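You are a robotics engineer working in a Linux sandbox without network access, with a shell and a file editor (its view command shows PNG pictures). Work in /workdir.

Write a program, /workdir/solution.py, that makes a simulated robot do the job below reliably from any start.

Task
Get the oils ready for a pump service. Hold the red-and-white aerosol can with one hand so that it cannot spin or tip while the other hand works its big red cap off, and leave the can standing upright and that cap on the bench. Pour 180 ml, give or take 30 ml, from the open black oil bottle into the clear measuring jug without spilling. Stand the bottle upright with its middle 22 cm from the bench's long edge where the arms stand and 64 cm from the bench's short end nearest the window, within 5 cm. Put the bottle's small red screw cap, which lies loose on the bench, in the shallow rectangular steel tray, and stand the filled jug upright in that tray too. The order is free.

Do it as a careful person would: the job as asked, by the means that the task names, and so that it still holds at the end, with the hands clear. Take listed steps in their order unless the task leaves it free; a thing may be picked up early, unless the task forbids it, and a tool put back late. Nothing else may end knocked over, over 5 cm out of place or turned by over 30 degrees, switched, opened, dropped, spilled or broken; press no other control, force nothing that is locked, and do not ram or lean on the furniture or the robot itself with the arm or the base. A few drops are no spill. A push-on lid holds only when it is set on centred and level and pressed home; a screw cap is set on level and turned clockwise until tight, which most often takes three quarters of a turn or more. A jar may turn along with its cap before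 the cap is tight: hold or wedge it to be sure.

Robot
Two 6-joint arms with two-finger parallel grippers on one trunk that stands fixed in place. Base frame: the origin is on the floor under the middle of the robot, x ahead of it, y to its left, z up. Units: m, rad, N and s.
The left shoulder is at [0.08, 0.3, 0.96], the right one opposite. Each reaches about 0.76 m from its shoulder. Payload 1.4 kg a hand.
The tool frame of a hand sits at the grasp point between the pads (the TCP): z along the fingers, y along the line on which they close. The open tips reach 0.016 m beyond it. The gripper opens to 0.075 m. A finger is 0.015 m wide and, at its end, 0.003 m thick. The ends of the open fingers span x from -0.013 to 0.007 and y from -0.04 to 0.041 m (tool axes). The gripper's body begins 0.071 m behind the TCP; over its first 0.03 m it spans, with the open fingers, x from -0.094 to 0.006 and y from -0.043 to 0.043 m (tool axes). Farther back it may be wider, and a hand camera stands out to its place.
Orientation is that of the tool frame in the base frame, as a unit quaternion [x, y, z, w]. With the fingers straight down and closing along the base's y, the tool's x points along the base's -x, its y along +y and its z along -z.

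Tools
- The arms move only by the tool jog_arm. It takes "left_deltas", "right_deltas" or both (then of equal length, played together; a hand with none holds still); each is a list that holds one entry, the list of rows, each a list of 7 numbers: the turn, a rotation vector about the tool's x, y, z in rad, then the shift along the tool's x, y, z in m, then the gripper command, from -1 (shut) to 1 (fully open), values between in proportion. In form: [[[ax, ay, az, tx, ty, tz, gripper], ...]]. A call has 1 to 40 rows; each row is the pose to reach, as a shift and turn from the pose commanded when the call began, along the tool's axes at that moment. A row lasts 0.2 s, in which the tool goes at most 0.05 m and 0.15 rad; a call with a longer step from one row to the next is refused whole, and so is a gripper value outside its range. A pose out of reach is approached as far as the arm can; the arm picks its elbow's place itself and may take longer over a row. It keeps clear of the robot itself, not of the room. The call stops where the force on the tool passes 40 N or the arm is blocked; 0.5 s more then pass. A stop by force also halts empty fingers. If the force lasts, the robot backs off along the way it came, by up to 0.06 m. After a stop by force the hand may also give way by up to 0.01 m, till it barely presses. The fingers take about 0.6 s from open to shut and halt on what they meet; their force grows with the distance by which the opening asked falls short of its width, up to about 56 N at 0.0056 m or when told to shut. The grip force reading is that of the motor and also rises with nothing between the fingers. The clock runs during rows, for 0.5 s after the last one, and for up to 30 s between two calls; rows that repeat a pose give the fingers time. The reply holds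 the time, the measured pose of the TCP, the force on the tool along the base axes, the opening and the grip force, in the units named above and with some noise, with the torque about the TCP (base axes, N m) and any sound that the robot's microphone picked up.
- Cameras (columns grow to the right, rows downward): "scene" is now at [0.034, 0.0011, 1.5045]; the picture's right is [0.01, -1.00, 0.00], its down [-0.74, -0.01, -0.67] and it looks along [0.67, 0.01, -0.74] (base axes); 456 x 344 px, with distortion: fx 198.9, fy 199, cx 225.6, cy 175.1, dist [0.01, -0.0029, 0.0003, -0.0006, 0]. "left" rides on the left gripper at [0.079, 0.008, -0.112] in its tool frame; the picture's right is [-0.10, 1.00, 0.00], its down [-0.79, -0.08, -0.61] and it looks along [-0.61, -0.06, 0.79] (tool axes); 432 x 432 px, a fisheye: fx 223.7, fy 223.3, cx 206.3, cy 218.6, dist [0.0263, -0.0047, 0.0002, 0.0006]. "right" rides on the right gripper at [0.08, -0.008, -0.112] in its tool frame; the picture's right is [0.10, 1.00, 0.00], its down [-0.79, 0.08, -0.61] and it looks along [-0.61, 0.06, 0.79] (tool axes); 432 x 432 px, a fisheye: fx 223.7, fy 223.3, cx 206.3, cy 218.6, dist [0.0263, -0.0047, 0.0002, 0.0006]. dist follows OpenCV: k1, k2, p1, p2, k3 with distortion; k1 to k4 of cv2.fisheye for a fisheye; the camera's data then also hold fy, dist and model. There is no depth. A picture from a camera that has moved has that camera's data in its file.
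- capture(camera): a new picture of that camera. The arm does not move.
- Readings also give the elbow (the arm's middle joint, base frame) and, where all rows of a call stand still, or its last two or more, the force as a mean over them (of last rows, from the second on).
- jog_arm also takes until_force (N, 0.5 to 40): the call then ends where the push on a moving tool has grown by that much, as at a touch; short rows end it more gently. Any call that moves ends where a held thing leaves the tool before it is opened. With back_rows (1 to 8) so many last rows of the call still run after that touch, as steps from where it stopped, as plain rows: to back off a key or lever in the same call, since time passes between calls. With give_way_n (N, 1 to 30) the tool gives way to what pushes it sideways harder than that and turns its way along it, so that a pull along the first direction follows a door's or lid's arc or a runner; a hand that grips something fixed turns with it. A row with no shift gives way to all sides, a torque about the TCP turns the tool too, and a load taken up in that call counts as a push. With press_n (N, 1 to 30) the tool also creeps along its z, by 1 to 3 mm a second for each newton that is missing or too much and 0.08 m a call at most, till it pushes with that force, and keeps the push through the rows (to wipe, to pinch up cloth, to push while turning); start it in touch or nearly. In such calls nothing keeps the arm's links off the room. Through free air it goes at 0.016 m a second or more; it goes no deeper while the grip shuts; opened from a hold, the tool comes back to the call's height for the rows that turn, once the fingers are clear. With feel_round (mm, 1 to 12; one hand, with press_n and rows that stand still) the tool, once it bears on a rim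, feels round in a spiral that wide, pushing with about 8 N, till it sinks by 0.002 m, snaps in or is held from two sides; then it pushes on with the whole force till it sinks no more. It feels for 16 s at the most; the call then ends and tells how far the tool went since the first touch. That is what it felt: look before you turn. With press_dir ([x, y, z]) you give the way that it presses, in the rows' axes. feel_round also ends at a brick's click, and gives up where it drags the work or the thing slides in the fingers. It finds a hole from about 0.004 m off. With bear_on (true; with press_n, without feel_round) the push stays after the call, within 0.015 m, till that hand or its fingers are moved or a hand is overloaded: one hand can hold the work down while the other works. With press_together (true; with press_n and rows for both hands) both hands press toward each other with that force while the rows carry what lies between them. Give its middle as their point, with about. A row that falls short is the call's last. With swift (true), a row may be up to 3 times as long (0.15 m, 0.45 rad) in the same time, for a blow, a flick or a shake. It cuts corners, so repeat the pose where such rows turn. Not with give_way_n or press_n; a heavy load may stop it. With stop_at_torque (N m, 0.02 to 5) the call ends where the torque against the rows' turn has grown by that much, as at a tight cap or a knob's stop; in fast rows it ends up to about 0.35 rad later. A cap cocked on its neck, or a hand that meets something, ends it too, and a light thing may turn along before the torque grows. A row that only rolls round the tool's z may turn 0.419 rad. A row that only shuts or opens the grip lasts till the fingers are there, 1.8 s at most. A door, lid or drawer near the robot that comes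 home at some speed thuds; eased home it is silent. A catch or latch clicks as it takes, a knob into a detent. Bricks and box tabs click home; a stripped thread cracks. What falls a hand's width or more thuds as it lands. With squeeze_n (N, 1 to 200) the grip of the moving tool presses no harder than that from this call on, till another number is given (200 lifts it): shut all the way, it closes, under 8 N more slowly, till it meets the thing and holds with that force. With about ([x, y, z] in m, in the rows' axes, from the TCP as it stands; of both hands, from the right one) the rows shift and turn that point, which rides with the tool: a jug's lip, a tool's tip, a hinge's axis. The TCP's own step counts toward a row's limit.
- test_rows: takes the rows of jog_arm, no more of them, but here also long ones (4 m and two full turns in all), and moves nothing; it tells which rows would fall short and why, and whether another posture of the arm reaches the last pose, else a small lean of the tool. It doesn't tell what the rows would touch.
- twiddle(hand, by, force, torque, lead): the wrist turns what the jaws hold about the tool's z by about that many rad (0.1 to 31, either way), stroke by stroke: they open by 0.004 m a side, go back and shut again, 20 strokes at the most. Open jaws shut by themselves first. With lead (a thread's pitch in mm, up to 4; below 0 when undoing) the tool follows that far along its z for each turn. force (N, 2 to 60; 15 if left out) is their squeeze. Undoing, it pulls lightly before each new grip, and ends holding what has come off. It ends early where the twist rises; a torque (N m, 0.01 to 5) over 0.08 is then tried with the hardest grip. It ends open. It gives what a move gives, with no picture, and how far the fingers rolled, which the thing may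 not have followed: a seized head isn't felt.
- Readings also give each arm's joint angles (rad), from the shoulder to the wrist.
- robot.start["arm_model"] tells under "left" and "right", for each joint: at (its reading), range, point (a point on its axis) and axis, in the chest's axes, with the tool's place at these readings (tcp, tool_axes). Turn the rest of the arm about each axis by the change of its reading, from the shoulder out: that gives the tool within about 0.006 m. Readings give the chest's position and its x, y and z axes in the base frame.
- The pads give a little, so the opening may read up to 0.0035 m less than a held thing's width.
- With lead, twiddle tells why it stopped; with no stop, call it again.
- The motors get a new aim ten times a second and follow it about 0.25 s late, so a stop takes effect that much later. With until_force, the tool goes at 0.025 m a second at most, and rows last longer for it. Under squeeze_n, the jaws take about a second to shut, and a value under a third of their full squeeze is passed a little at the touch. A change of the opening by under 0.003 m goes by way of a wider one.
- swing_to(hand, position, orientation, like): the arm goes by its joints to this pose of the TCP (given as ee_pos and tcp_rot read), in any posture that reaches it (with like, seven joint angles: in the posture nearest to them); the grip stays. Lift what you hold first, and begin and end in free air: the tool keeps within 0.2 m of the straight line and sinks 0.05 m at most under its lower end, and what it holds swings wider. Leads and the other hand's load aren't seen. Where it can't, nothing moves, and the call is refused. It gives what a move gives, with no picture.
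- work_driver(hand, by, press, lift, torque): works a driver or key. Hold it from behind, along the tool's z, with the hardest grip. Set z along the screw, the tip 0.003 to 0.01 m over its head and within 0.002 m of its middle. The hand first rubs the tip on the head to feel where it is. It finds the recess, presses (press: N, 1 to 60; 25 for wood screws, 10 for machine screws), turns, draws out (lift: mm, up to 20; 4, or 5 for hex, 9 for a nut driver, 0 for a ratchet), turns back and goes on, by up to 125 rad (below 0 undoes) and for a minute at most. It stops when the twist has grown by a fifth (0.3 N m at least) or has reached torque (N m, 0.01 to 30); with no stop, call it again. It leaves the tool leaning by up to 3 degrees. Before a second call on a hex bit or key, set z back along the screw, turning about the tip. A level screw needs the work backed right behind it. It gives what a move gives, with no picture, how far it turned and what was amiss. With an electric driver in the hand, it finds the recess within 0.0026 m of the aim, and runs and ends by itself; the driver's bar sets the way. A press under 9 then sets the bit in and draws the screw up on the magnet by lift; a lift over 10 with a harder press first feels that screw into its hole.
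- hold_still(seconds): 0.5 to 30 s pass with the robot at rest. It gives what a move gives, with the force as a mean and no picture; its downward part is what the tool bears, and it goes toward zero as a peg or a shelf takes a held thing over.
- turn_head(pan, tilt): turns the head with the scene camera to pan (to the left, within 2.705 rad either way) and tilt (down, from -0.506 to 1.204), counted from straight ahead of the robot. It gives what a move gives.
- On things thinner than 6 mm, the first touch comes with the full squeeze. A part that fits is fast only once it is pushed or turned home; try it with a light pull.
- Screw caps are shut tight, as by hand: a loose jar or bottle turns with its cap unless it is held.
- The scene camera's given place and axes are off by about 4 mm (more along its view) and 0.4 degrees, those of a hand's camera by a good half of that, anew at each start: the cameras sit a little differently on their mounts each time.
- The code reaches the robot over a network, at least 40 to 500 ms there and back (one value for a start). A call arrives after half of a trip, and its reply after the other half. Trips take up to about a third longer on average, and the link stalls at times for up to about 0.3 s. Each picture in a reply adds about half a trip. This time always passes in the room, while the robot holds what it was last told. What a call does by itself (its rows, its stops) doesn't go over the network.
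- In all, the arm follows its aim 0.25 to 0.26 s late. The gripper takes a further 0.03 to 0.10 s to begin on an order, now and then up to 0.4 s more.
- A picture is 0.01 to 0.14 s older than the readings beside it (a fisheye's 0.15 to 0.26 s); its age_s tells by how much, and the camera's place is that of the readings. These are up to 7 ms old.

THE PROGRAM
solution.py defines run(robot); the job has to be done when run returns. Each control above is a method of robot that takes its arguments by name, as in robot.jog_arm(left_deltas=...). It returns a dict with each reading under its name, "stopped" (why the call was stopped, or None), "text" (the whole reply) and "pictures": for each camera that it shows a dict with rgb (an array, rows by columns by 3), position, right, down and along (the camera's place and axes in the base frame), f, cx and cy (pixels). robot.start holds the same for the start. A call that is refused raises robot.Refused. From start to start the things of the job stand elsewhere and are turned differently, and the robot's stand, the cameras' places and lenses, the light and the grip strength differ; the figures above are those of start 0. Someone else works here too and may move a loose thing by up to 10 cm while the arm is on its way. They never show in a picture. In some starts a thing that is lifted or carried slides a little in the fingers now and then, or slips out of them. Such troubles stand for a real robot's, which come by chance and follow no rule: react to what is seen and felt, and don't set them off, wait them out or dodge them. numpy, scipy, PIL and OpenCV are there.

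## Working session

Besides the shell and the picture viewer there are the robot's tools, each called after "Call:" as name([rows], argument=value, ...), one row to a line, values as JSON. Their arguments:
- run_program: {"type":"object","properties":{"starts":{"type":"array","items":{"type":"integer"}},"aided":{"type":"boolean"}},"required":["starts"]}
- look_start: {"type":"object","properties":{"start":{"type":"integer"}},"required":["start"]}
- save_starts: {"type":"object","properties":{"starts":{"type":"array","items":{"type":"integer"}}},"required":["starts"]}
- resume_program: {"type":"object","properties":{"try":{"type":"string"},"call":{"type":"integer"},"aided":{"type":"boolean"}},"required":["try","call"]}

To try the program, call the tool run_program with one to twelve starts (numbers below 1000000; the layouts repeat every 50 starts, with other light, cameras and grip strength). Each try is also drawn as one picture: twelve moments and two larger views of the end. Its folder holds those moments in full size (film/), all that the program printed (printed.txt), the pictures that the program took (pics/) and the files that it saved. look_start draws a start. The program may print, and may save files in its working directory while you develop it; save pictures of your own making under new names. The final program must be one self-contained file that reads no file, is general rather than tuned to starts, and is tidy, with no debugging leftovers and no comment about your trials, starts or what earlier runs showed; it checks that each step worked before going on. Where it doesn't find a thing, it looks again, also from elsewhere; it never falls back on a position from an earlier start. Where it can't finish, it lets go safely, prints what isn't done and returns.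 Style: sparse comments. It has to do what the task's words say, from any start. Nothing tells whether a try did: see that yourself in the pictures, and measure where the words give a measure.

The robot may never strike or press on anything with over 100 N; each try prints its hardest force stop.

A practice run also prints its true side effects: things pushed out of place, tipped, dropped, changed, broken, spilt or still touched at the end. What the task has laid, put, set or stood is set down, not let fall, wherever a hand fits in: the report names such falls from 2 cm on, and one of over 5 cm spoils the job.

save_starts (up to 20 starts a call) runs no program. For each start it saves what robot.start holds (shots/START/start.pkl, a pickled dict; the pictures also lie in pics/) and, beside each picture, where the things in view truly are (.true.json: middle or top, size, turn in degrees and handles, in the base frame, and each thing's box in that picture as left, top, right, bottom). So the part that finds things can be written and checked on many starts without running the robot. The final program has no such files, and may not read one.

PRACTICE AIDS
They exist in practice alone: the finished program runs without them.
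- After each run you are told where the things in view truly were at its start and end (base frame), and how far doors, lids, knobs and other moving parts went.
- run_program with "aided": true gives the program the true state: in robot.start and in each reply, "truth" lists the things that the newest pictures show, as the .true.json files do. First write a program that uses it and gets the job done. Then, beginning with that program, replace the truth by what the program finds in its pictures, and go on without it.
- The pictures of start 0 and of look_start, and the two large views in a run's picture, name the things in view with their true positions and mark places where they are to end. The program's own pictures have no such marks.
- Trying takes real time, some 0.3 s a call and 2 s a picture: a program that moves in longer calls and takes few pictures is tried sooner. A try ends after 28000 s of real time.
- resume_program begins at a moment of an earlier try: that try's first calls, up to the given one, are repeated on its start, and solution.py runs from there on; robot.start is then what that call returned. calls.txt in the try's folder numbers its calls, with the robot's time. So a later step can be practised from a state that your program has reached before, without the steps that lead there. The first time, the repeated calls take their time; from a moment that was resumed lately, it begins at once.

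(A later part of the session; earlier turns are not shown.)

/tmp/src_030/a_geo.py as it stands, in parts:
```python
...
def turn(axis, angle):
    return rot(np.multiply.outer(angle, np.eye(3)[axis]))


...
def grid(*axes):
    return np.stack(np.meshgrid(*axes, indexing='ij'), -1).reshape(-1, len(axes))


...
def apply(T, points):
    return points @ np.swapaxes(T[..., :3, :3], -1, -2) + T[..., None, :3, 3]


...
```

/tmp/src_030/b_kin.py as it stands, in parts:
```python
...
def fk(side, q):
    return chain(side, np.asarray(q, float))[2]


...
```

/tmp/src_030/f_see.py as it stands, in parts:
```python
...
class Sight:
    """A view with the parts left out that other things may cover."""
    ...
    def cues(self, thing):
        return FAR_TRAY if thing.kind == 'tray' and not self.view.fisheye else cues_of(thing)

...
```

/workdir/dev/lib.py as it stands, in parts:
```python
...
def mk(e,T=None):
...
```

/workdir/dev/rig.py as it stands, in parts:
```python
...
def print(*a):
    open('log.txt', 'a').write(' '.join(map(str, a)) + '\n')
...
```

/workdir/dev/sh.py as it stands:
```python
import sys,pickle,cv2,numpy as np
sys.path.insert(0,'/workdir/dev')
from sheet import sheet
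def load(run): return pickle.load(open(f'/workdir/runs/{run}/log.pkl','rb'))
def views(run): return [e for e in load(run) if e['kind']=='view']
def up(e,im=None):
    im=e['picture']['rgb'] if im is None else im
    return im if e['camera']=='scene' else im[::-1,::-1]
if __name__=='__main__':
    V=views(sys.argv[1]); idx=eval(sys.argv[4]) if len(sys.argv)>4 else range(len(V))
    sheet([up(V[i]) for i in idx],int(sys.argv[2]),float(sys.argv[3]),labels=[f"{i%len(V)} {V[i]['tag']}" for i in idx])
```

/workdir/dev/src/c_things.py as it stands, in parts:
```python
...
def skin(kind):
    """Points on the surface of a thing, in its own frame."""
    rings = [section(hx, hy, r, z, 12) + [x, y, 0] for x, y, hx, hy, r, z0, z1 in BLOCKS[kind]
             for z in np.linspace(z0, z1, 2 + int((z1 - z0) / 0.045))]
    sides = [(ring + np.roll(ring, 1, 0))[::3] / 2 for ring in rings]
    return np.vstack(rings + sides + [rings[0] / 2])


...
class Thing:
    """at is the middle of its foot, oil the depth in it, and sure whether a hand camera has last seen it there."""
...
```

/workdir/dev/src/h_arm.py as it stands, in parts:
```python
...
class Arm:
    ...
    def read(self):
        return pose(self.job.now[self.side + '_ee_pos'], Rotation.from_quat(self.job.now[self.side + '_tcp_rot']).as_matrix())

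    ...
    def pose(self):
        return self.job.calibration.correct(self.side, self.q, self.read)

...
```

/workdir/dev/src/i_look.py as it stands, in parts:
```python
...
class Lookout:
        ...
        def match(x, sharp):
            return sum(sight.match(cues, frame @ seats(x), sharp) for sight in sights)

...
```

```bash
cd /workdir && export OMP_NUM_THREADS=1 OPENBLAS_NUM_THREADS=1; cat dev/ov.py; cat dev/hist.py; python dev/hist.py 031_start4; cat dev/src/g_gauge.py; python dev/ov.py 031_start4 3 1 "[44,47,51,52,53,68]" things
```

```text
exec(open('/workdir/dev/lib.py').read())
def overlay(e,which='both',v=None):
    v=v or mk(e); im=cv2.resize(np.clip(v.rgb*(0.6+0.4*v.free[...,None]),0,255).astype('u1'),None,fx=2,fy=2,interpolation=cv2.INTER_CUBIC)
    sets=[]
    if which!='truth': sets+=[(k,Thing(kind,at,yaw).frame,(0,255,255)) for k,(kind,at,yaw,*_) in e['things'].items() if not any(a['held']==kind for a in e['arms'].values())]
    if which!='things': sets+=[(k,Thing(k,np.r_[t[:2],t[2]-{'can':.081,'big cap':.023,'small cap':.011,'bottle':.111,'jug':.0725,'tray':.011}[k]],t[3]).frame,(0,255,0)) for k,t in e['truth'].items() if k in CUES and k!='can']
    for k,T,col in sets:
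        eye=np.linalg.inv(T)@np.r_[v.eye,1]
        for c in CUES[e['things'][k][0] if k in e['things'] and e['things'][k][0] in CUES else k]:
            m=np.ones(len(c.points),bool) if c.faces is None else np.not_equal(*((f*(eye[:3]-c.points)).sum(1)>0 for f in c.faces))
            P=apply(T,c.points[m]); P=P[(P-v.eye)@v.T[:3,2]>0]
            for u in v.project(P): cv2.circle(im,tuple(int(round(2*x+.5)) for x in u),1,col,-1)
    return up(e,im)
if __name__=='__main__':
    V=views(sys.argv[1]); idx=eval(sys.argv[4]); which=sys.argv[5] if len(sys.argv)>5 else 'both'
    sheet([overlay(V[i],which) for i in idx],int(sys.argv[2]),float(sys.argv[3])/2,labels=[f"{i%len(V)} {V[i]['tag']}" for i in idx])
# when did the things truly move?
exec(open('/workdir/dev/lib.py').read())
V=views(sys.argv[1]); last={}
for i,e in enumerate(V):
    held=[a['held'] for a in e['arms'].values()]
    for k,t in e['seen'].items():
        if k in last and (np.linalg.norm(t[:3]-last[k][1][:3])>.002 or abs(wrap(t[3]-last[k][1][3]))>.06) and k not in held and not(k=='can' and 'open can' in held) and not (k=='big cap' and 'can' in held):
            print(k,'views',last[k][0],'->',i,e['tag'],'clock',e['clock'],np.round(1e3*last[k][1][:3]),'->',np.round(1e3*t[:3]),'dyaw %.0f'%np.degrees(wrap(t[3]-last[k][1][3])),'tilt',t[4])
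        last[k]=(i,t)
print({k:v[0] for k,v in last.items()},len(V))
jug views 45 -> 46 check_hold.reseat clock 349.8 [492.  26. 852.] -> [466.  71. 852.] dyaw 1 tilt 0.0
jug views 86 -> 87 line_up.review clock 462.4 [466.  71. 852.] -> [471.  72. 852.] dyaw -3 tilt 0.0
small cap views 269 -> 270 place.set_down clock 1672.6 [413. 212. 796.] -> [413. 212. 792.] dyaw 0 tilt 0.0
{'can': 398, 'bottle': 398, 'jug': 398, 'small cap': 398, 'tray': 398, 'big cap': 398} 399


# ---------------------------------------------------------------- the oil's level

GLARE = np.log(190)


def millilitres(depth):
    low, high = JUG_INNER, JUG_INNER + JUG_TAPER * depth
    return 1e6 * np.pi * depth * (low * low + low * high + high * high) / 3


def oil_band(view, at, most):
    """The heights of the foot and the top of the amber band on the jug's near wall, looked for up to a given depth."""
    step = 0.00025
    heights = np.arange(-0.016, most + 0.016, step)[:, None, None]
    around = heading(bearing(view.eye - at) + np.linspace(-0.75, 0.75, 41))
    wall = view.project(at + (JUG_INNER + JUG_TAPER * heights) * around + (JUG_FLOOR + heights) * UP)
    r, g, b = (sample(np.ascontiguousarray(channel), wall) for channel in logs(view))

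    def rise(image):
        slope = np.gradient(cv2.GaussianBlur(image, (1, 0), 0, sigmaY=4), step, axis=0)
        return np.sort(slope, axis=1)[:, 6:-6].mean(1)

    heights, up, down = heights.ravel(), rise(g - b + 1.5 * np.maximum(g, GLARE)), -rise(r - b + 2 * (r - g))
    foot = np.argmax(up * (np.abs(heights - 0.001) < 0.007))
    top = np.argmax(down * (heights > heights[foot] + 0.003) * (heights < heights[foot] + most))
    note('gauge', heights[foot] * 1e3, heights[top] * 1e3, up[foot], down[top])  #D
    return (heights[foot], heights[top]) if up[foot] > 25 and down[top] > 25 else None
```

View /workdir/v/a.png

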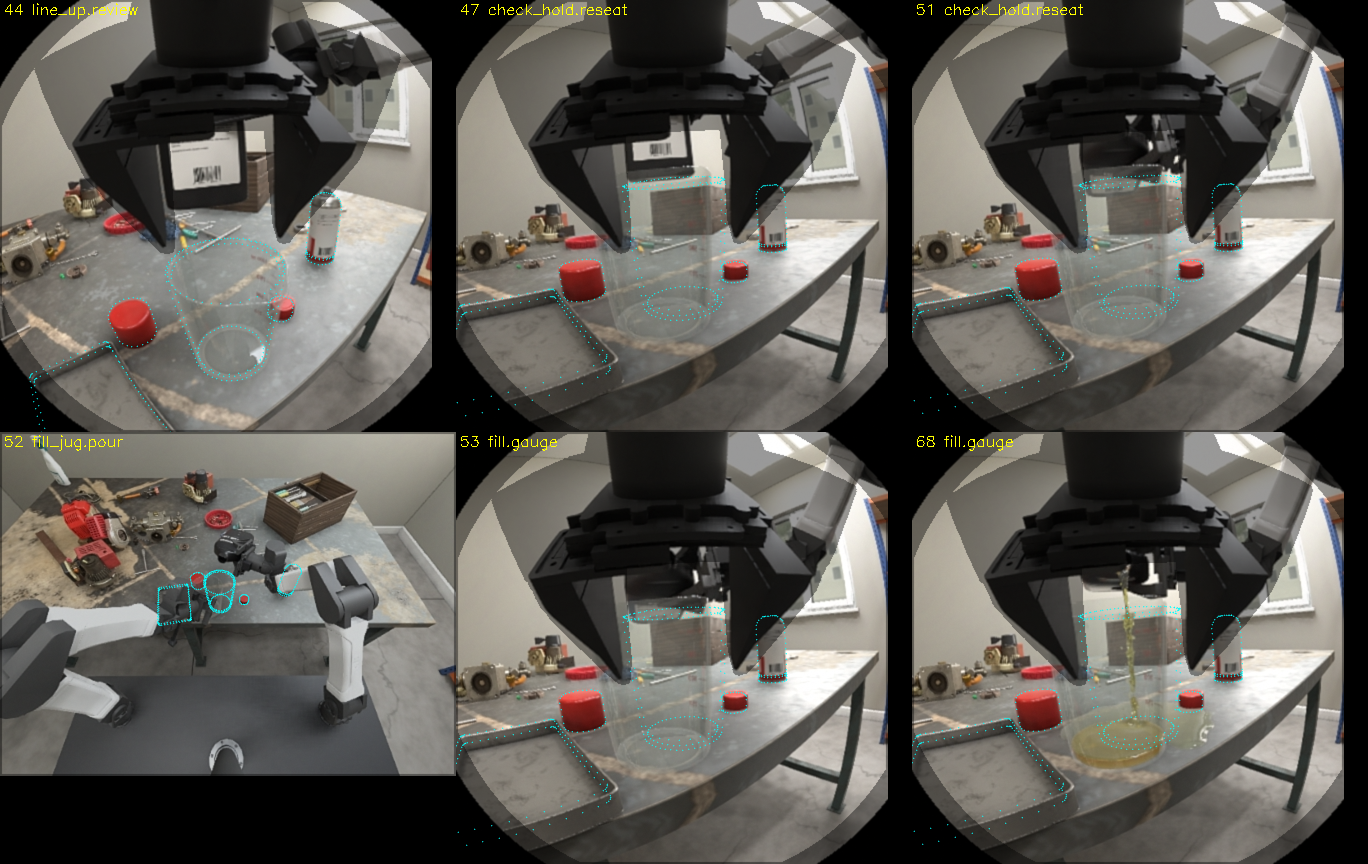

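```bash
cd /workdir && export OMP_NUM_THREADS=1 OPENBLAS_NUM_THREADS=1; cat > dev/jugchk.py <<'E'
exec(open('/workdir/dev/lib.py').read())
for run in sys.argv[1:]:
    V=views(run); out=[]; n=0
    for i,e in enumerate(V[:130]):
        if e['camera']!='left' or not(e['tag']=='fill.gauge' or e['tag']=='check_hold.reseat' and e['arms']['right']['held']=='bottle'): continue
        n+=1
        if n>4 and n%5 or n>45: continue
        v=mk(e); kind,at,yaw,oil=e['things']['jug']; jug=Thing('jug',at,yaw,oil)
        a=e['arms']['right']; v.covers.append(apply(fk('right',a['q'])@a['hold'],skin('bottle')))
        s=Sight(v,[]); t0=time.time(); cues=s.cues(jug)
        near=at+grid(*[np.arange(-.009,.0091,.003)]*2,[-.003,0,.003]); m=s.match(cues,pose(near,turn(2,yaw)),.002); dt=time.time()-t0
        far=at+grid(*[np.arange(-.1,.1,.006)]*2,[0]); far=far[np.linalg.norm(far-at,axis=1)>.03]; f=s.match(cues,pose(far,turn(2,yaw)),.002)
        q=lambda m:m[0]/np.maximum(m[1],.4)
        out.append('%.0f:%.0f/%.0f'%(1e3*oil,100*q(m).max(),100*q(f).max()))
    print(run[4:],'%.2fs'%dt,'%.2f'%m[1].mean(),*out,flush=True)
E
R=($(ls runs | grep -E "^0(29|30|31)")); (timeout 550 python dev/jugchk.py ${R[@]:0:10} > /tmp/a.txt 2>&1 & timeout 550 python dev/jugchk.py ${R[@]:10} > /tmp/b.txt 2>&1; wait); cat /tmp/a.txt /tmp/b.txt | cut -c1-250
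```

```text
start21 0.07s 0.98 0:42/19 0:47/19 0:50/20 0:46/19 0:45/19 0:44/20 0:37/21 14:55/15
start34 0.05s 0.95 0:31/24 0:33/25 0:34/27 0:31/27 0:32/27 0:34/28 0:31/25 11:65/13 22:57/18
start4 0.06s 0.95 0:44/27 0:46/24 0:49/24 0:48/23 0:47/22 0:50/24 0:44/22 15:61/17
start63 0.05s 0.99 0:47/20 0:49/22 0:49/23 0:48/21 0:48/23 0:48/24 5:63/19 16:59/20 21:56/18
start16 0.07s 0.98 0:38/29 0:43/30 0:42/30 0:41/33 0:42/31 0:43/30 5:65/23 19:55/24
start23 0.07s 0.98 0:43/31 0:45/29 0:40/26 0:37/28 0:38/32 0:37/30 0:28/26 16:52/16
start27 0.05s 0.95 0:45/21 0:47/21 0:49/21 0:47/22 0:47/20 0:49/21 9:45/15 12:68/17 22:62/17
start59 0.05s 0.99 0:42/20 0:44/21 0:45/21 0:46/23 0:44/22 0:41/22 0:33/18 15:57/19
start74 0.08s 0.98 0:42/23 0:45/21 0:41/21 0:41/22 0:42/21 0:42/21 0:36/23 18:63/13
start81 0.07s 0.98 0:32/20 0:38/22 0:38/19 0:40/21 0:40/21 0:37/20 0:32/20 8:58/12 22:54/12
start88 0.05s 0.95 0:39/22 0:44/22 0:45/23 0:44/20 0:45/21 0:46/22 0:41/20 13:64/18 23:59/19
start9 0.06s 0.98 0:38/23 0:41/23 0:41/24 0:42/23 0:41/22 0:42/24 0:38/20 13:56/18
start1 0.05s 0.95 0:33/26 0:31/27 0:32/26 0:35/27 0:33/27 0:37/26 0:32/26 12:66/16 22:55/15
start12 0.06s 0.98 0:37/22 0:39/20 0:39/19 0:39/19 0:39/22 0:39/20 0:32/19 13:61/17 23:55/13
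start21 0.06s 0.98 0:39/24 0:42/21 0:40/17 0:41/18 0:43/22 0:41/19 0:34/19 13:58/13
start23 0.07s 0.95 0:37/22 0:38/24 0:42/22 0:42/20 0:43/24 0:43/22 0:40/23 13:62/18
start36 0.07s 0.95 0:35/19 0:36/20 0:37/19 0:36/18 0:38/19 0:37/17 0:32/20 12:60/19
start4 0.08s 0.93 0:12/38 0:9/46 0:14/40 0:15/41 0:12/40 0:14/43 0:24/43 0:13/25 0:14/26 0:17/26 0:14/28 0:36/25 0:35/22
start55 0.05s 0.95 0:47/26 0:46/27 0:49/28 0:51/27 0:49/27 0:49/25 0:37/27 10:63/23 19:55/23
start59 0.08s 0.99 0:44/22 0:47/21 0:46/19 0:44/20 0:45/20 0:44/20 0:36/18 14:58/20
```

```bash
cd /workdir && awk '/== uncap/{c++} c==2{print}' runs/031_start36/log.txt | cut -c1-160 | awk '/== uncap/{f=1} f' | sed -n '20,135p' | grep -v -E "^   (match|far)|^register"
```

```text
review
grip can 0.03021 (right 130)
   ~ r travel.follow 434.4 [433.6 -221.8 871.3] e [1.4 -0.9 1.3 0.5 -0.3 -0.1] F (-1 0.2 2.6) w 0.075  
   ~ r settle.wait 435.5 [433.8 -223.3 871.9] e [1.3 0.6 0.7 0.4 -0.1 0.1] F (-0.3 0.2 -0.3) w 0.075  
   ~ r settle.wait 436.5 [434.0 -223.4 871.6] e [1.0 0.7 1.1 0.1 0.1 0.2] F (-0.5 0.4 0.6) w 0.075  
   ~ r settle.wait 437.5 [433.8 -224.0 871.0] e [1.2 1.3 1.6 0.2 -0.1 0.1] F (-0.9 -1.2 -0.6) w 0.075  
   ~ r reach.wait 438.4 [433.9 -224.0 871.0] e [1.1 1.3 1.6 0.2 -0.1 0.1] F (-1.1 -0.4 -1) w 0.075  
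view 87 right reach.confirm
   can 0.36/1.00<-7 1 -2> shift [1.2 -2.8 -1.9] trust 1
   ~ r reach.slide 439.7 [438.4 -226.7 871.9] e [-2.1 1.1 -1.2 -0.6 0.2 -0.2] F (-3.1 -1 2.4) w 0.075  
   ~ r reach.slide 441.7 [482.7 -259.7 873.6] e [-2.8 0.7 -2.8 -0.7 0.2 -0.4] F (-2.7 0.1 -0.1) w 0.075  
   ~ r settle.wait 442.7 [482.6 -259.0 871.3] e [-2.7 -0.0 -0.5 -0.4 0.2 -0.3] F (-1.3 -1.6 1.7) w 0.075  
   ~ r settle.wait 443.8 [480.7 -259.1 871.3] e [-0.8 0.1 -0.6 0.2 -0.0 0.2] F (-1.2 -1.3 0.7) w 0.075  
   ~ r reach.wait 444.6 [480.7 -259.1 871.3] e [-0.8 0.1 -0.6 0.2 -0.0 0.2] F (-1.7 -1.1 1.6) w 0.075  
view 88 right reach.confirm
   can 0.41/1.00<-7 4 -2> shift [0.1 2.9 -0.5] trust 1
   ~ r reach.slide 446.6 [514.1 -282.8 871.1] e [1.5 -0.7 -0.9 0.1 0.1 0.5] F (-2.9 0.5 2.1) w 0.075  
   ~ r jaws.wait 448.2 [514.3 -283.0 871.2] e [1.4 -0.5 -1.0 0.3 0.1 0.5] F (-3.2 -0.2 2.2) w 0.0653  
closed can 0.0653
   ~ r heave.slide 450.1 [512.1 -283.4 877.7] e [2.8 0.5 3.5 0.7 -1.4 0.3] F (-0.2 -1.2 -6.1) w 0.0653  
   ~ r heave.slide 451.3 [515.2 -283.5 898.5] e [-0.3 0.6 -7.3 0.3 0.7 0.8] F (-1.5 -0.7 0.7) w 0.0653  
   ~ r settle.wait 452.4 [516.5 -282.9 898.0] e [-1.6 -0.1 -6.7 0.0 0.7 0.0] F (0 0.6 0.8) w 0.0652  
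   ~ r settle.wait 453.4 [516.6 -282.8 897.5] e [-1.7 -0.2 -6.2 -0.1 0.8 0.2] F (-0.7 0.5 1.8) w 0.0652  
view 89 right lift.reseat (can [4.1 -1.8 -23.8] tilt 1)
spot can [-1.0 -1.8 -26.3 -0.2 0.0] 0.17/0.48 [138.5 139.0 139.3 138.7 -25.0]
   ~ r lower.slide 455 [513.2 -282.5 899.5] e [2.7 1.4 10.0 0.1 -0.9 0.2] F (-1.2 -0.9 -0.9) w 0.0652  
   ~ r settle.wait 456.1 [512.5 -281.8 902.0] e [3.4 0.6 7.5 0.5 -1.7 0.1] F (-0.6 -1.2 -6.8) w 0.0652  
   ~ r settle.wait 457.1 [514.5 -281.2 908.5] e [1.4 0.1 1.1 0.1 -0.7 -0.1] F (0.3 0.3 -5.2) w 0.0652  
   ~ r lower.slide 459 [522.2 -279.1 914.5] e [-6.3 -2.1 -20.0 -0.5 3.4 0.1] F (-2.2 0.9 4.4) w 0.0649  
   ~ r lower.wait 460.3 [522.3 -278.1 913.5] e [-6.4 -3.0 -18.9 -0.3 3.4 -0.2] F (-3.1 -0.5 7.4) w 0.0649  
view 90 right set_down.lower (can [2.2 1.1 -13.7] tilt 1)
   ~ r jaws.wait 462.1 [520.4 -278.4 905.1] e [-4.6 -2.8 -10.6 -0.4 2.3 0.0] F (-1.1 -0.2 2.6) w 0.0751  
   ~ r let_go.slide 464.5 [439.5 -216.7 906.9] e [-3.0 -3.6 -1.9 -0.7 1.0 -0.6] F (3.3 0.8 -1.8) w 0.0751  
   ~ rS set_down.let_go 465.4 [439.5 -216.7 906.8] e [-3.0 -3.6 -1.8 -0.8 1.0 -0.7] F (3.1 1 -1.2) w 0.0751  
view 91 right lift.set_down
grip can 0.0302 (right 130)
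overlook -0.2545 0.27 0.8
   ~ r travel.follow 474.9 [459.2 -270.4 1006.7] e [0.5 0.2 1.5 0.1 -0.4 -0.1] F (-2.9 0.9 -0.9) w 0.0751  
   ~ r overlook.wait 475.7 [459.3 -270.5 1006.8] e [0.5 0.3 1.4 0.1 -0.4 -0.1] F (-3.3 1.2 -2) w 0.0751  
view 92 right pick.review
   can 0.37/1.00<-7 1 0> shift [0.7 11.8 0.0] trust 1
   bottle 0.43/0.67<-8 1 1 -2d> shift [-0.1 -2.8 0.0] trust 0.5
view 93 scene pick.review
   small cap 0.65/1.00<-10 4 1> shift [-3.8 2.3 0.0] trust 0
   tray 0.36/0.89<-4 1 0 -2d> shift [0.1 1.7 0.0] trust 0
   jug 0.52/1.00<-12 6 1 5d> shift [-0.0 -3.0 0.0] trust 0
review
grip can 0.03055 (right 130)
   ~ r travel.follow 487.4 [436.3 -209.5 871.7] e [0.7 -1.3 0.9 -0.2 -0.1 -0.0] F (-1.1 0.3 3) w 0.0751  
   ~ r settle.wait 488.5 [436.5 -211.2 871.8] e [0.5 0.3 0.8 -0.1 -0.0 0.0] F (0.1 1.4 1.5) w 0.0751  
   ~ r reach.wait 489.4 [436.5 -211.2 871.7] e [0.5 0.4 0.9 -0.1 -0.0 0.0] F (-0.6 0.5 2) w 0.0751  
view 94 right reach.confirm
   can 0.36/1.00<-7 1 -2> shift [0.0 -0.4 -2.2] trust 1
   ~ r reach.slide 490.6 [437.1 -211.3 871.3] e [-0.0 0.1 -0.8 -0.3 0.2 0.2] F (0.4 1.4 2.6) w 0.0751  
   ~ r reach.slide 492.6 [480.2 -246.2 870.9] e [0.4 1.5 -0.5 0.3 -0.1 0.3] F (-2.7 -0.6 2.3) w 0.0751  
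   ~ r settle.wait 493.6 [481.1 -245.2 870.1] e [-0.4 0.6 0.3 0.4 -0.2 -0.1] F (-3.2 -0.6 2.8) w 0.0751  
   ~ r reach.wait 494.5 [481.2 -245.3 870.1] e [-0.5 0.6 0.3 0.4 -0.2 -0.1] F (-2.5 -1.1 0.5) w 0.0751  
view 95 right reach.confirm
   can 0.40/1.00<-7 1 -2> shift [0.3 0.2 0.0] trust 1
   ~ r reach.slide 496.5 [516.7 -272.5 871.1] e [-0.1 0.6 -0.6 0.2 0.3 0.0] F (-2.7 -0.4 1.1) w 0.0751  
   ~ r jaws.wait 498.1 [517.2 -272.0 871.1] e [-0.6 0.1 -0.7 0.2 0.3 -0.3] F (-3.5 0.3 1.9) w 0.0651  
closed can 0.0651
   ~ r heave.slide 500 [515.6 -273.8 876.9] e [1.8 1.4 4.3 0.8 -1.4 -0.4] F (0.2 -0.1 -5.5) w 0.0651  
   ~ r heave.slide 501.2 [515.8 -273.9 887.6] e [1.7 1.4 3.6 0.6 -1.0 -0.5] F (0 0.6 -7.2) w 0.0651  
   ~ r settle.wait 502.3 [518.1 -272.3 891.1] e [-0.7 -0.2 0.0 0.2 -0.2 -0.1] F (0 0.2 -5.6) w 0.0651  
view 96 right lift.reseat (can [6.3 -3.5 0.2] tilt 1)
spot can [2.7 -1.9 -0.8 -0.1 -0.2] 0.26/0.52 [249.3 249.9 20.4 -25.0 4.6]
place can 0.01859 [483.6 -90.0 780.0]
   ~ r travel.follow 510.6 [485.3 -96.0 896.4] e [-1.6 0.8 -2.3 0.1 0.4 0.2] F (-6.7 1.4 -2.8) w 0.0651  
   ~ r settle.wait 511.6 [484.7 -95.3 895.3] e [-1.0 -0.0 -1.2 0.1 0.3 0.1] F (-3.7 -0.3 -1.7) w 0.0651  
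view 97 right hover.reseat (can [8.3 -9.0 0.8] tilt 1)
spot can [-1.6 1.9 1.0 -0.1 -0.3] 0.24/0.54 [239.0 239.2 -7.2 -25.0 13.7]
view 98 right hover.review (can [8.9 -6.6 -0.1] tilt 1)
view 99 scene hover.review (can [8.9 -6.6 -0.1] tilt 1)
   small cap 0.65/1.00<-10 4 1> shift [-3.9 2.3 0.0] trust 0
   tray 0.35/0.90<-4 1 0 -2d> shift [0.0 1.6 0.0] trust 0
   jug 0.54/1.00<-12 6 1 5d> shift [-0.3 -3.1 0.0] trust 0
review
   ~ r lower.slide 514.5 [485.4 -91.8 886.6] e [-1.2 -1.1 -1.4 -0.1 0.6 -0.0] F (-0.9 0 -1.2) w 0.0651  
   ~ r settle.wait 515.6 [483.9 -91.9 885.3] e [0.3 -1.0 -0.1 0.0 0.1 0.1] F (0.5 0.1 -1.4) w 0.0651  
   ~ r lower.slide 517 [483.2 -91.8 873.5] e [1.1 -1.0 -3.3 -0.2 0.0 -0.1] F (-1.2 -1.4 -1.3) w 0.0651  
   ~ r lower.wait 518.2 [483.4 -91.9 872.5] e [0.9 -0.9 -2.3 -0.4 -0.1 -0.1] F (-2.7 0 2.1) w 0.0651  
view 100 right present_can.lower (can [9.3 -6.0 0.6] tilt 1)
   ~ l travel.follow 523.3 [494.9 380.2 1036.8] e [-10.3 -372.8 -98.7 -10.9 -9.4 -70.1] F (-0.4 0.3 0.8) w 0.0751  
   ~ l travel.follow 527.9 [487.3 7.1 939.7] e [-2.7 0.3 -1.7 0.1 0.7 -0.2] F (-2.5 1.2 0.6) w 0.0751  
   ~ l settle.wait 529 [484.6 8.0 937.7] e [0.0 -0.5 0.4 -0.1 0.0 0.3] F (0.1 1.3 0.9) w 0.0751  
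   ~ l pull_cap.wait 529.8 [484.5 7.9 937.6] e [0.0 -0.5 0.4 -0.2 0.1 0.1] F (-1.7 0 0.6) w 0.0751  
view 101 left pull_cap.sight_cap (can [9.4 -6.1 0.7] tilt 1)
cap seen [0.9 -11.7 1.2] 0.31/0.65
   ~ l pull_cap.slide 532.1 [481.2 -40.9 937.3] e [3.3 -1.3 1.6 0.1 -0.9 0.3] F (-6.4 2.9 0.7) w 0.0751  
   ~ l settle.wait 533.1 [484.7 -43.0 939.2] e [-0.1 0.7 -0.4 -0.3 0.1 0.1] F (-6.3 2.2 -0.5) w 0.0751  
   ~ l pull_cap.wait 533.9 [484.7 -43.1 939.2] e [-0.1 0.8 -0.4 -0.3 0.1 0.1] F (-5.4 3.1 -0.7) w 0.0751  
view 102 left pull_cap.sight_cap (can [9.4 -6.1 0.8] tilt 1)
cap seen [1.7 -10.1 0.5] 0.30/0.65
   ~ l pull_cap.slide 536 [484.3 -86.8 937.6] e [0.2 0.2 0.1 -0.1 0.2 0.2] F (-10.5 6.6 -2.2) w 0.0751  
view 103 left uncap.pull_cap (can [9.4 -6.1 0.8] tilt 1)
   ~ l jaws.wait 537.8 [485.8 -87.1 938.7] e [-1.3 0.4 -1.0 -0.2 0.6 -0.4] F (-3.7 2.2 -0.6) w 0.0644  
closed big cap 0.0644
   ~ l pull_cap.slide 539.6 [481.0 -82.2 947.6] e [3.5 -4.6 20.1 -3.0 -1.3 -0.9] F (-10.6 4.1 -9.5) w 0.0644  
   ~ r pull_cap.slide 541.3 [478.0 -84.8 871.8] e [6.2 -8.0 -21.5 -3.8 -1.3 -2.3] F (-2.6 0.6 8.2) w 0.0651  
   ~ l pull_cap.slide 543.1 [480.3 -79.7 948.3] e [4.3 -7.3 49.4 -6.3 -2.4 -1.1] F (-10.9 4.1 -13.5) w 0.0646  
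   ~ r pull_cap.slide 544.7 [474.7 -81.1 870.4] e [9.5 -11.5 -40.2 -6.1 -1.3 -4.1] F (-3.3 -2.3 13.3) w 0.0652  pop
HEARD pop
   ~ l pull_cap.slide 546.7 [485.0 -89.5 1027.3] e [-0.3 2.3 0.4 -0.7 0.8 -0.5] F (-8.4 3.4 -2.4) w 0.0646  
   ~ r pull_cap.slide 549.2 [479.1 -84.8 873.0] e [5.2 -8.1 -2.8 -2.1 -0.3 -2.1] F (2.1 1.1 -3.4) w 0.0651  
view 104 left uncap.pull_cap (big cap [2.9 -2.6 -0.2] tilt 1) (open can [8.7 -4.5 0.0] tilt 1)
   ~ l pull_cap.slide 551.4 [488.4 2.2 1023.9] e [-2.1 0.5 4.4 -0.6 -0.0 -0.2] F (10.7 -3.9 2.9) w 0.0646  
place big cap 0.04 [553.6 106.3 780.0]
   ~ l travel.follow 555.8 [548.7 110.6 977.1] e [-0.6 0.0 0.9 -0.3 -0.2 0.1] F (1.6 -0.4 -1.5) w 0.0646  
view 105 left hover.reseat (big cap [3.8 -5.3 -0.1] tilt 2) (open can [8.5 -4.1 0.3] tilt 1)
```

```bash
cd /workdir && export OMP_NUM_THREADS=1 OPENBLAS_NUM_THREADS=1; awk '/^place open can/{c++} c>=1 && c<=2{print}' runs/031_start36/log.txt | cut -c1-150 | grep -v -E "^   (match|small|tray|jug)|^register" | head -60; python dev/hist.py 031_start36; grep -n -B3 -A3 DRIFT runs/031_start36/log.txt | cut -c1-150
```

```text
place open can 0.04 [519.0 -273.7 780.0]
   ~ r travel.follow 592.1 [512.1 -278.5 890.5] e [4.3 6.0 2.7 0.8 -0.7 1.1] F (-0.7 -0.2 -1.3) w 0.0652  
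   ~ r settle.wait 593.1 [515.5 -273.8 892.8] e [0.9 1.3 0.4 0.2 -0.1 0.5] F (-2.3 -0.9 -1.3) w 0.0652  
view 113 right hover.reseat (open can [4.9 -4.0 0.4] tilt 2)
spot open can [0.9 -1.0 -0.3 -0.1 -0.2] 0.47/0.89 [465.8 466.0 142.4 142.3 141.0]
view 114 right hover.review (open can [4.0 -3.0 0.7] tilt 2)
   far 0.44/0.71<51 50 1 39d>
   bottle 0.44/0.71<51 50 1 39d> shift [59.6 48.0 0.0] trust 0
view 115 scene hover.review (open can [4.0 -3.0 0.7] tilt 2)
   far 0.21/0.91<-65 70 0 12d>
   big cap 0.62/1.00<-9 4 0> shift [-4.4 3.0 0.0] trust 0
review bottle:moved
overlook -0.6 0.38 0.5
   ~ l travel.follow 603.2 [550.0 -9.9 1064.5] e [-1.6 0.1 -1.8 0.3 0.4 0.2] F (-8.1 6 -4.5) w 0.0749  
   ~ l overlook.wait 604.1 [550.0 -9.9 1064.6] e [-1.6 0.1 -1.9 0.3 0.4 0.2] F (-5.8 4 -3.1) w 0.0749  
view 116 left seen.review (open can [3.8 -3.3 0.5] tilt 2)
   far 0.53/1.00<-9 7 1 -2d>
   bottle 0.53/1.00<-9 7 1 -2d> shift [-60.9 -43.1 0.0] trust 1
review bottle:moved
place open can 0.04 [519.0 -273.7 780.0]
   ~ r travel.follow 606.9 [515.7 -272.3 893.2] e [-0.3 0.8 0.3 0.2 -0.0 0.3] F (-0.1 -0.4 -1.9) w 0.0651  
view 117 right hover.reseat (open can [3.7 -3.4 0.3] tilt 2)
spot open can [-0.3 0.3 -0.0 -0.3 0.2] 0.46/0.89 [457.1 460.5 146.4 146.8 146.8]
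view 118 right hover.review (open can [4.0 -3.7 0.4] tilt 2)
   far 0.45/0.71<52 50 1 38d>
   bottle 0.45/0.71<52 50 1 38d> shift [61.6 43.0 0.0] trust 0
view 119 scene hover.review (open can [4.0 -3.7 0.4] tilt 2)
   big cap 0.62/1.00<-8 4 0> shift [-4.0 3.1 0.0] trust 0
review bottle:moved
overlook -0.6 0.38 0.5
   ~ l travel.follow 609.4 [549.5 -11.2 1064.4] e [-0.3 1.1 -1.7 0.3 0.4 0.3] F (-4.7 3.5 -3.3) w 0.0749  
   ~ l overlook.wait 610.2 [549.5 -11.2 1064.4] e [-0.4 1.2 -1.7 0.3 0.4 0.4] F (-4.5 4 -2.9) w 0.0749  
view 120 left seen.review (open can [3.9 -3.8 0.4] tilt 2)
   far 0.53/1.00<-10 8 1 -2d>
   bottle 0.53/1.00<-10 8 1 -2d> shift [-62.2 -42.0 0.0] trust 1
review bottle:moved
small cap views 74 -> 75 hover.reseat clock 380.2 [500. 397. 792.] -> [495. 409. 792.] dyaw 0 tilt 0.0
tray views 74 -> 75 hover.reseat clock 380.2 [530. 349. 791.] -> [524. 360. 791.] dyaw -1 tilt 0.0
small cap views 77 -> 78 hover.reseat clock 387.7 [495. 409. 792.] -> [491. 405. 792.] dyaw -3 tilt 0.0
tray views 77 -> 78 hover.reseat clock 387.7 [524. 360. 791.] -> [517. 356. 791.] dyaw -3 tilt 0.0
can views 90 -> 91 lift.set_down clock 465.4 [ 529. -281.  861.] -> [ 526. -275.  861.] dyaw 11 tilt 0.0
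big cap views 90 -> 91 lift.set_down clock 465.4 [ 528. -282.  933.] -> [ 526. -275.  933.] dyaw 11 tilt 0.0
big cap views 111 -> 112 place.set_down clock 569.5 [557. 106. 805.] -> [558. 105. 803.] dyaw 0 tilt 0.0
{'can': 216, 'bottle': 216, 'jug': 216, 'small cap': 216, 'tray': 216, 'big cap': 216} 217
429-spot jug [-0.2 -0.5 -4.7 41.2 -45.4] 0.46/1.12 [448.5 445.1 426.7]
430-place jug 0.017 [534.9 328.3 782.0]
431-   ~ l travel.follow 376.3 [523.7 277.3 962.9] e [-10.9 -1.0 -15.9 -0.4 4.0 -0.4] F (4.8 -0.2 1.5) w 0.0025  
432:DRIFT [-10.9 -1.0 -15.9 -7.6 69.0 -6.7]
433-   ~ lS hover.travel 377.1 [523.6 277.6 963.0] e [-10.8 -1.2 -16.0 -0.4 3.9 -0.4] F (4.2 -0.2 0) w 0.0025  
434-   ~ l settle.wait 378.2 [522.0 276.3 961.3] e [-9.2 0.1 -14.3 -0.1 3.6 0.0] F (0 -0.5 0.3) w 0.0024  
435-   ~ l settle.wait 379.2 [520.4 275.9 959.9] e [-7.6 0.5 -12.9 0.2 3.2 0.1] F (-0.5 -0.6 1.5) w 0.0023  
--
444-review
445-place jug 0.017 [534.9 328.3 782.0]
446-   ~ l travel.follow 383.8 [498.7 277.1 954.5] e [13.4 -0.2 22.2 -0.1 -5.6 0.2] F (6.5 0.3 -1.7) w 0.0024  
447:DRIFT [13.4 -0.2 22.2 -1.0 -98.4 3.4]
448-   ~ lS hover.travel 384.6 [498.7 277.1 954.3] e [13.3 -0.2 22.4 -0.1 -5.6 0.2] F (1.3 -0.1 -2.7) w 0.0024  
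449-   ~ l settle.wait 385.6 [505.1 277.1 966.7] e [7.0 -0.2 10.0 0.1 -2.6 -0.1] F (3.2 -0.5 -2.4) w 0.0024  
450-   ~ l settle.wait 386.7 [509.3 276.7 974.1] e [2.8 0.3 2.6 0.1 -0.8 -0.3] F (1.5 -0.7 -4.9) w 0.0024  
```

```bash
cd /workdir && export OMP_NUM_THREADS=1 OPENBLAS_NUM_THREADS=1; sed -n '415,480p' runs/031_start36/log.txt | cut -c1-150 | grep -v -E "^   (match|far|can|bottle)|^register"; grep -h -E "^closed jug|^spot jug|\(jug" runs/031_start{1,12,21,23,55,59}/log.txt | cut -c1-100 | head -60
```

```text
   ~ l settle.wait 358.2 [608.0 64.5 934.4] e [-0.3 -1.0 1.9 -0.1 -0.2 -0.1] F (1.4 -1.7 -1.7) w 0.0402  
   ~ l settle.wait 359.2 [607.7 63.3 937.6] e [-0.0 0.3 -1.3 0.2 0.4 0.1] F (4.5 -2.4 -0.4) w 0.0402  
   ~ l reach.wait 360.1 [607.7 63.3 937.7] e [-0.0 0.3 -1.4 0.2 0.4 0.1] F (4.3 -1.9 -1.5) w 0.0402  
view 73 left reach.confirm
   jug 0.47/0.74<-4 8 1 -1d> shift [3.4 -1.0 0.0] trust 1
   ~ l reach.slide 362.1 [611.5 62.0 917.7] e [-0.4 0.5 -10.7 0.7 1.4 0.2] F (-7.2 1.5 0.4) w 0.0402  
   ~ l settle.wait 363.3 [608.8 61.5 899.8] e [2.3 1.0 7.2 -0.2 -0.7 0.3] F (-3.8 1.2 -1.1) w 0.0402  
   ~ l jaws.wait 364.9 [609.4 62.6 900.8] e [1.7 -0.1 6.2 -0.0 -0.9 0.2] F (-7.3 2.1 -0.1) w 0.0066  
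closed jug 0.0066
   ~ l heave.slide 366.7 [605.7 65.1 904.3] e [5.0 -0.9 6.1 -0.4 -2.1 0.3] F (-7.8 1.7 -3.3) w 0.0066  
   ~ l heave.slide 368 [604.0 65.2 911.1] e [6.7 -1.0 9.3 -0.7 -2.4 0.2] F (-5.7 1 -5.4) w 0.0066  
   ~ l settle.wait 369 [609.0 64.6 914.2] e [1.7 -0.4 6.1 -0.3 -1.2 0.2] F (-3.6 0.6 -5.1) w 0.0066  
   ~ l settle.wait 370.1 [611.8 64.1 917.7] e [-1.0 0.1 2.7 -0.1 -0.0 0.0] F (-1.5 -0.1 -3.5) w 0.0066  
view 74 left lift.reseat (jug [4.0 -11.8 -2.9] tilt 1)
spot jug [-0.2 -0.5 -4.7 41.2 -45.4] 0.46/1.12 [448.5 445.1 426.7]
place jug 0.017 [534.9 328.3 782.0]
   ~ l travel.follow 376.3 [523.7 277.3 962.9] e [-10.9 -1.0 -15.9 -0.4 4.0 -0.4] F (4.8 -0.2 1.5) w 0.0025  
DRIFT [-10.9 -1.0 -15.9 -7.6 69.0 -6.7]
   ~ lS hover.travel 377.1 [523.6 277.6 963.0] e [-10.8 -1.2 -16.0 -0.4 3.9 -0.4] F (4.2 -0.2 0) w 0.0025  
   ~ l settle.wait 378.2 [522.0 276.3 961.3] e [-9.2 0.1 -14.3 -0.1 3.6 0.0] F (0 -0.5 0.3) w 0.0024  
   ~ l settle.wait 379.2 [520.4 275.9 959.9] e [-7.6 0.5 -12.9 0.2 3.2 0.1] F (-0.5 -0.6 1.5) w 0.0023  
   ~ l settle.wait 380.2 [520.3 275.7 959.1] e [-7.6 0.7 -12.1 0.2 2.9 0.3] F (-2.1 -0.9 4.5) w 0.0023  
view 75 left hover.reseat (jug [14.6 -10.5 -32.6] tilt 1)
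spot jug [-0.1 -0.6 -29.7 -32.0 32.5] 0.43/1.01 [269.1 268.9 309.9]
view 76 left hover.review (jug [15.9 -10.9 -2.6] tilt 1)
view 77 scene hover.review (jug [15.9 -10.9 -2.6] tilt 1)
   small cap 0.63/0.89<-10 2 1> shift [-4.7 9.0 0.0] trust 0
review
place jug 0.017 [534.9 328.3 782.0]
   ~ l travel.follow 383.8 [498.7 277.1 954.5] e [13.4 -0.2 22.2 -0.1 -5.6 0.2] F (6.5 0.3 -1.7) w 0.0024  
DRIFT [13.4 -0.2 22.2 -1.0 -98.4 3.4]
   ~ lS hover.travel 384.6 [498.7 277.1 954.3] e [13.3 -0.2 22.4 -0.1 -5.6 0.2] F (1.3 -0.1 -2.7) w 0.0024  
   ~ l settle.wait 385.6 [505.1 277.1 966.7] e [7.0 -0.2 10.0 0.1 -2.6 -0.1] F (3.2 -0.5 -2.4) w 0.0024  
   ~ l settle.wait 386.7 [509.3 276.7 974.1] e [2.8 0.3 2.6 0.1 -0.8 -0.3] F (1.5 -0.7 -4.9) w 0.0024  
   ~ l settle.wait 387.7 [510.2 276.8 974.9] e [1.8 0.2 1.7 0.2 -0.4 -0.2] F (2.2 0 -3.3) w 0.0024  
view 78 left hover.reseat (jug [13.5 -12.1 -7.4] tilt 3)
spot jug [-0.5 -1.2 2.1 -24.3 1.2] 0.43/0.98 [357.7 260.2 248.6 370.2]
view 79 left hover.review (jug [16.6 -10.9 -8.5] tilt 3)
view 80 scene hover.review (jug [16.6 -10.9 -8.5] tilt 3)
   small cap 0.65/1.00<-10 4 1> shift [-8.8 7.3 0.0] trust 0
review
view 81 left stow.place (jug [16.6 -10.9 -8.5] tilt 3)
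   tray from above 0.33/0.39<-7 2 -1 1d> [-10.3 7.7 -1.4]
   ~ l place.slide 391.2 [506.3 284.3 969.5] e [-0.9 0.5 0.1 0.1 0.0 -0.2] F (7.8 -0.5 -2.1) w 0.0024  
   ~ l lower.slide 392.4 [506.2 285.2 948.1] e [-0.8 -0.4 -1.4 -0.1 0.8 -0.1] F (-0.5 -0.5 -0.3) w 0.0024  
   ~ l lower.slide 393.9 [509.7 285.0 941.1] e [-4.2 -0.1 -9.5 -0.1 1.8 -0.0] F (-0.7 -0.4 2) w 0.0024  
   ~ l lower.wait 395.1 [509.7 283.9 939.5] e [-4.3 1.0 -7.9 0.3 1.9 0.3] F (-4.3 -1.2 3) w 0.0024  
view 82 left set_down.lower (jug [16.7 -9.6 -4.8] tilt 1)
   ~ l jaws.wait 396.9 [509.7 283.8 939.6] e [-4.3 1.0 -8.0 0.2 2.1 0.4] F (-1.7 -0.3 2.8) w 0.0403  
   ~ l let_go.slide 398.8 [511.4 283.5 1009.5] e [-6.4 0.2 -4.9 0.1 2.1 0.5] F (0 0 -2) w 0.0403  
   ~ lS set_down.let_go 399.6 [511.4 283.1 1009.5] e [-6.5 0.6 -4.9 0.1 2.1 0.5] F (1.1 -0.4 -2.6) w 0.0403  
view 83 left place.set_down
overlook 0 0.27 0.8
   ~ l travel.follow 402.9 [466.1 335.4 995.2] e [0.5 0.6 1.9 0.0 -0.3 0.1] F (-4.7 -0.4 -3) w 0.0403  
   ~ l overlook.wait 403.8 [466.2 335.4 995.3] e [0.4 0.6 1.8 0.0 -0.3 0.1] F (-3.1 -0.7 -2.2) w 0.0403  
view 84 left seen.review
   small cap 0.59/1.00<-11 7 1> shift [-10.3 10.0 0.0] trust 0.5
   tray 0.56/0.93<-11 6 0 0d> shift [-15.0 11.5 0.0] trust 0.5
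   jug 0.40/0.96<-12 9 1 5d> shift [12.5 -2.3 0.0] trust 1
review
closed jug 0.0046
view 122 left lift.reseat (jug [16.1 0.2 0.5] tilt 3)
spot jug [2.1 -0.1 0.8 -35.1 -22.2] 0.60/1.18 [572.0 562.5 460.3]
view 123 left hover.reseat (jug [15.8 -1.1 -1.0] tilt 3)
spot jug [1.3 -0.6 0.1 2.0 13.7] 0.50/1.18 [485.8 484.7 427.9]
view 124 left hover.review (jug [15.2 0.4 -1.0] tilt 3)
view 125 scene hover.review (jug [15.2 0.4 -1.0] tilt 3)
view 126 left stow.place (jug [15.2 0.4 -1.0] tilt 3)
view 127 left set_down.lower (jug [17.3 -0.1 -0.5] tilt 2)
closed jug 0.0055
view 120 left lift.reseat (jug [-2.4 3.5 0.0] tilt 1)
spot jug [-0.3 -1.6 -6.1 23.3 101.5] 0.49/1.14 [455.4 455.0 454.6]
view 121 left hover.reseat (jug [-7.8 -0.4 9.7] tilt 5)
spot jug [-0.1 -1.7 2.7 9.3 -8.1] 0.45/1.14 [433.2 431.3 424.7]
view 122 left hover.review (jug [-6.8 -1.2 6.4] tilt 5)
view 123 scene hover.review (jug [-6.8 -1.2 6.4] tilt 5)
view 124 left stow.place (jug [-6.8 -1.2 6.4] tilt 5)
view 125 left set_down.lower (jug [-5.5 -0.8 6.1] tilt 4)
closed jug 0.0051
view 116 left lift.reseat (jug [7.2 -4.2 0.1] tilt 2)
spot jug [-0.3 -1.4 -5.5 38.4 121.5] 0.46/1.14 [422.4 422.3 420.1]
view 117 left hover.reseat (jug [1.9 -3.8 6.4] tilt 6)
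spot jug [-0.1 -0.3 -0.3 6.4 12.4] 0.50/1.13 [492.4 500.4 496.0]
view 118 left hover.review (jug [1.0 -3.6 6.5] tilt 6)
view 119 scene hover.review (jug [1.0 -3.6 6.5] tilt 6)
view 120 left stow.place (jug [1.0 -3.6 6.5] tilt 6)
view 121 left set_down.lower (jug [2.0 -4.1 7.0] tilt 7)
closed jug 0.0069
view 135 left lift.reseat (jug [-3.2 11.9 -0.1] tilt 1)
spot jug [-0.8 0.8 4.0 -8.9 -42.2] 0.58/1.18 [564.2 537.7 414.6]
view 136 left hover.reseat (jug [-1.8 9.5 -1.1] tilt 3)
spot jug [0.3 0.2 0.3 6.6 5.6] 0.66/1.17 [657.5 656.1 453.0]
view 137 left hover.review (jug [-2.1 9.1 -1.1] tilt 3)
view 138 scene hover.review (jug [-2.1 9.1 -1.1] tilt 3)
view 139 left stow.place (jug [-2.1 9.1 -1.1] tilt 3)
view 140 left set_down.lower (jug [-2.7 8.5 0.5] tilt 2)
closed jug 0.0042
view 120 left lift.reseat (jug [9.5 -4.7 -1.3] tilt 2)
spot jug [0.7 -0.9 -1.6 -35.5 -64.2] 0.57/1.19 [550.1 552.1 549.7]
view 121 left hover.reseat (jug [6.8 -2.1 -1.7] tilt 2)
spot jug [0.6 -0.0 0.1 -2.1 -14.5] 0.54/1.19 [538.1 538.0 538.1]
view 122 left hover.review (jug [5.4 -2.3 -1.8] tilt 2)
view 123 scene hover.review (jug [5.4 -2.3 -1.8] tilt 2)
view 124 left stow.place (jug [5.4 -2.3 -1.8] tilt 3)
view 125 left set_down.lower (jug [6.3 -4.5 -0.0] tilt 2)
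closed jug 0.006
view 83 left lift.reseat (jug [-4.6 -5.7 -0.3] tilt 2)
spot jug [-1.5 1.0 3.9 -37.9 63.0] 0.57/1.18 [540.6 539.6 396.4]
view 84 left hover.reseat (jug [3.0 -6.0 -6.7] tilt 2)
spot jug [-1.5 1.5 -0.2 -3.8 71.2] 0.37/1.18 [338.1 335.1 232.4]
view 85 left hover.review (jug [-0.1 -10.0 -6.5] tilt 2)
view 86 scene hover.review (jug [-0.3 -9.9 -6.5] tilt 2)
view 87 left stow.place (jug [-0.3 -9.9 -6.5] tilt 2)
view 88 left set_down.lower (jug [-0.0 -9.0 -3.9] tilt 0)
```

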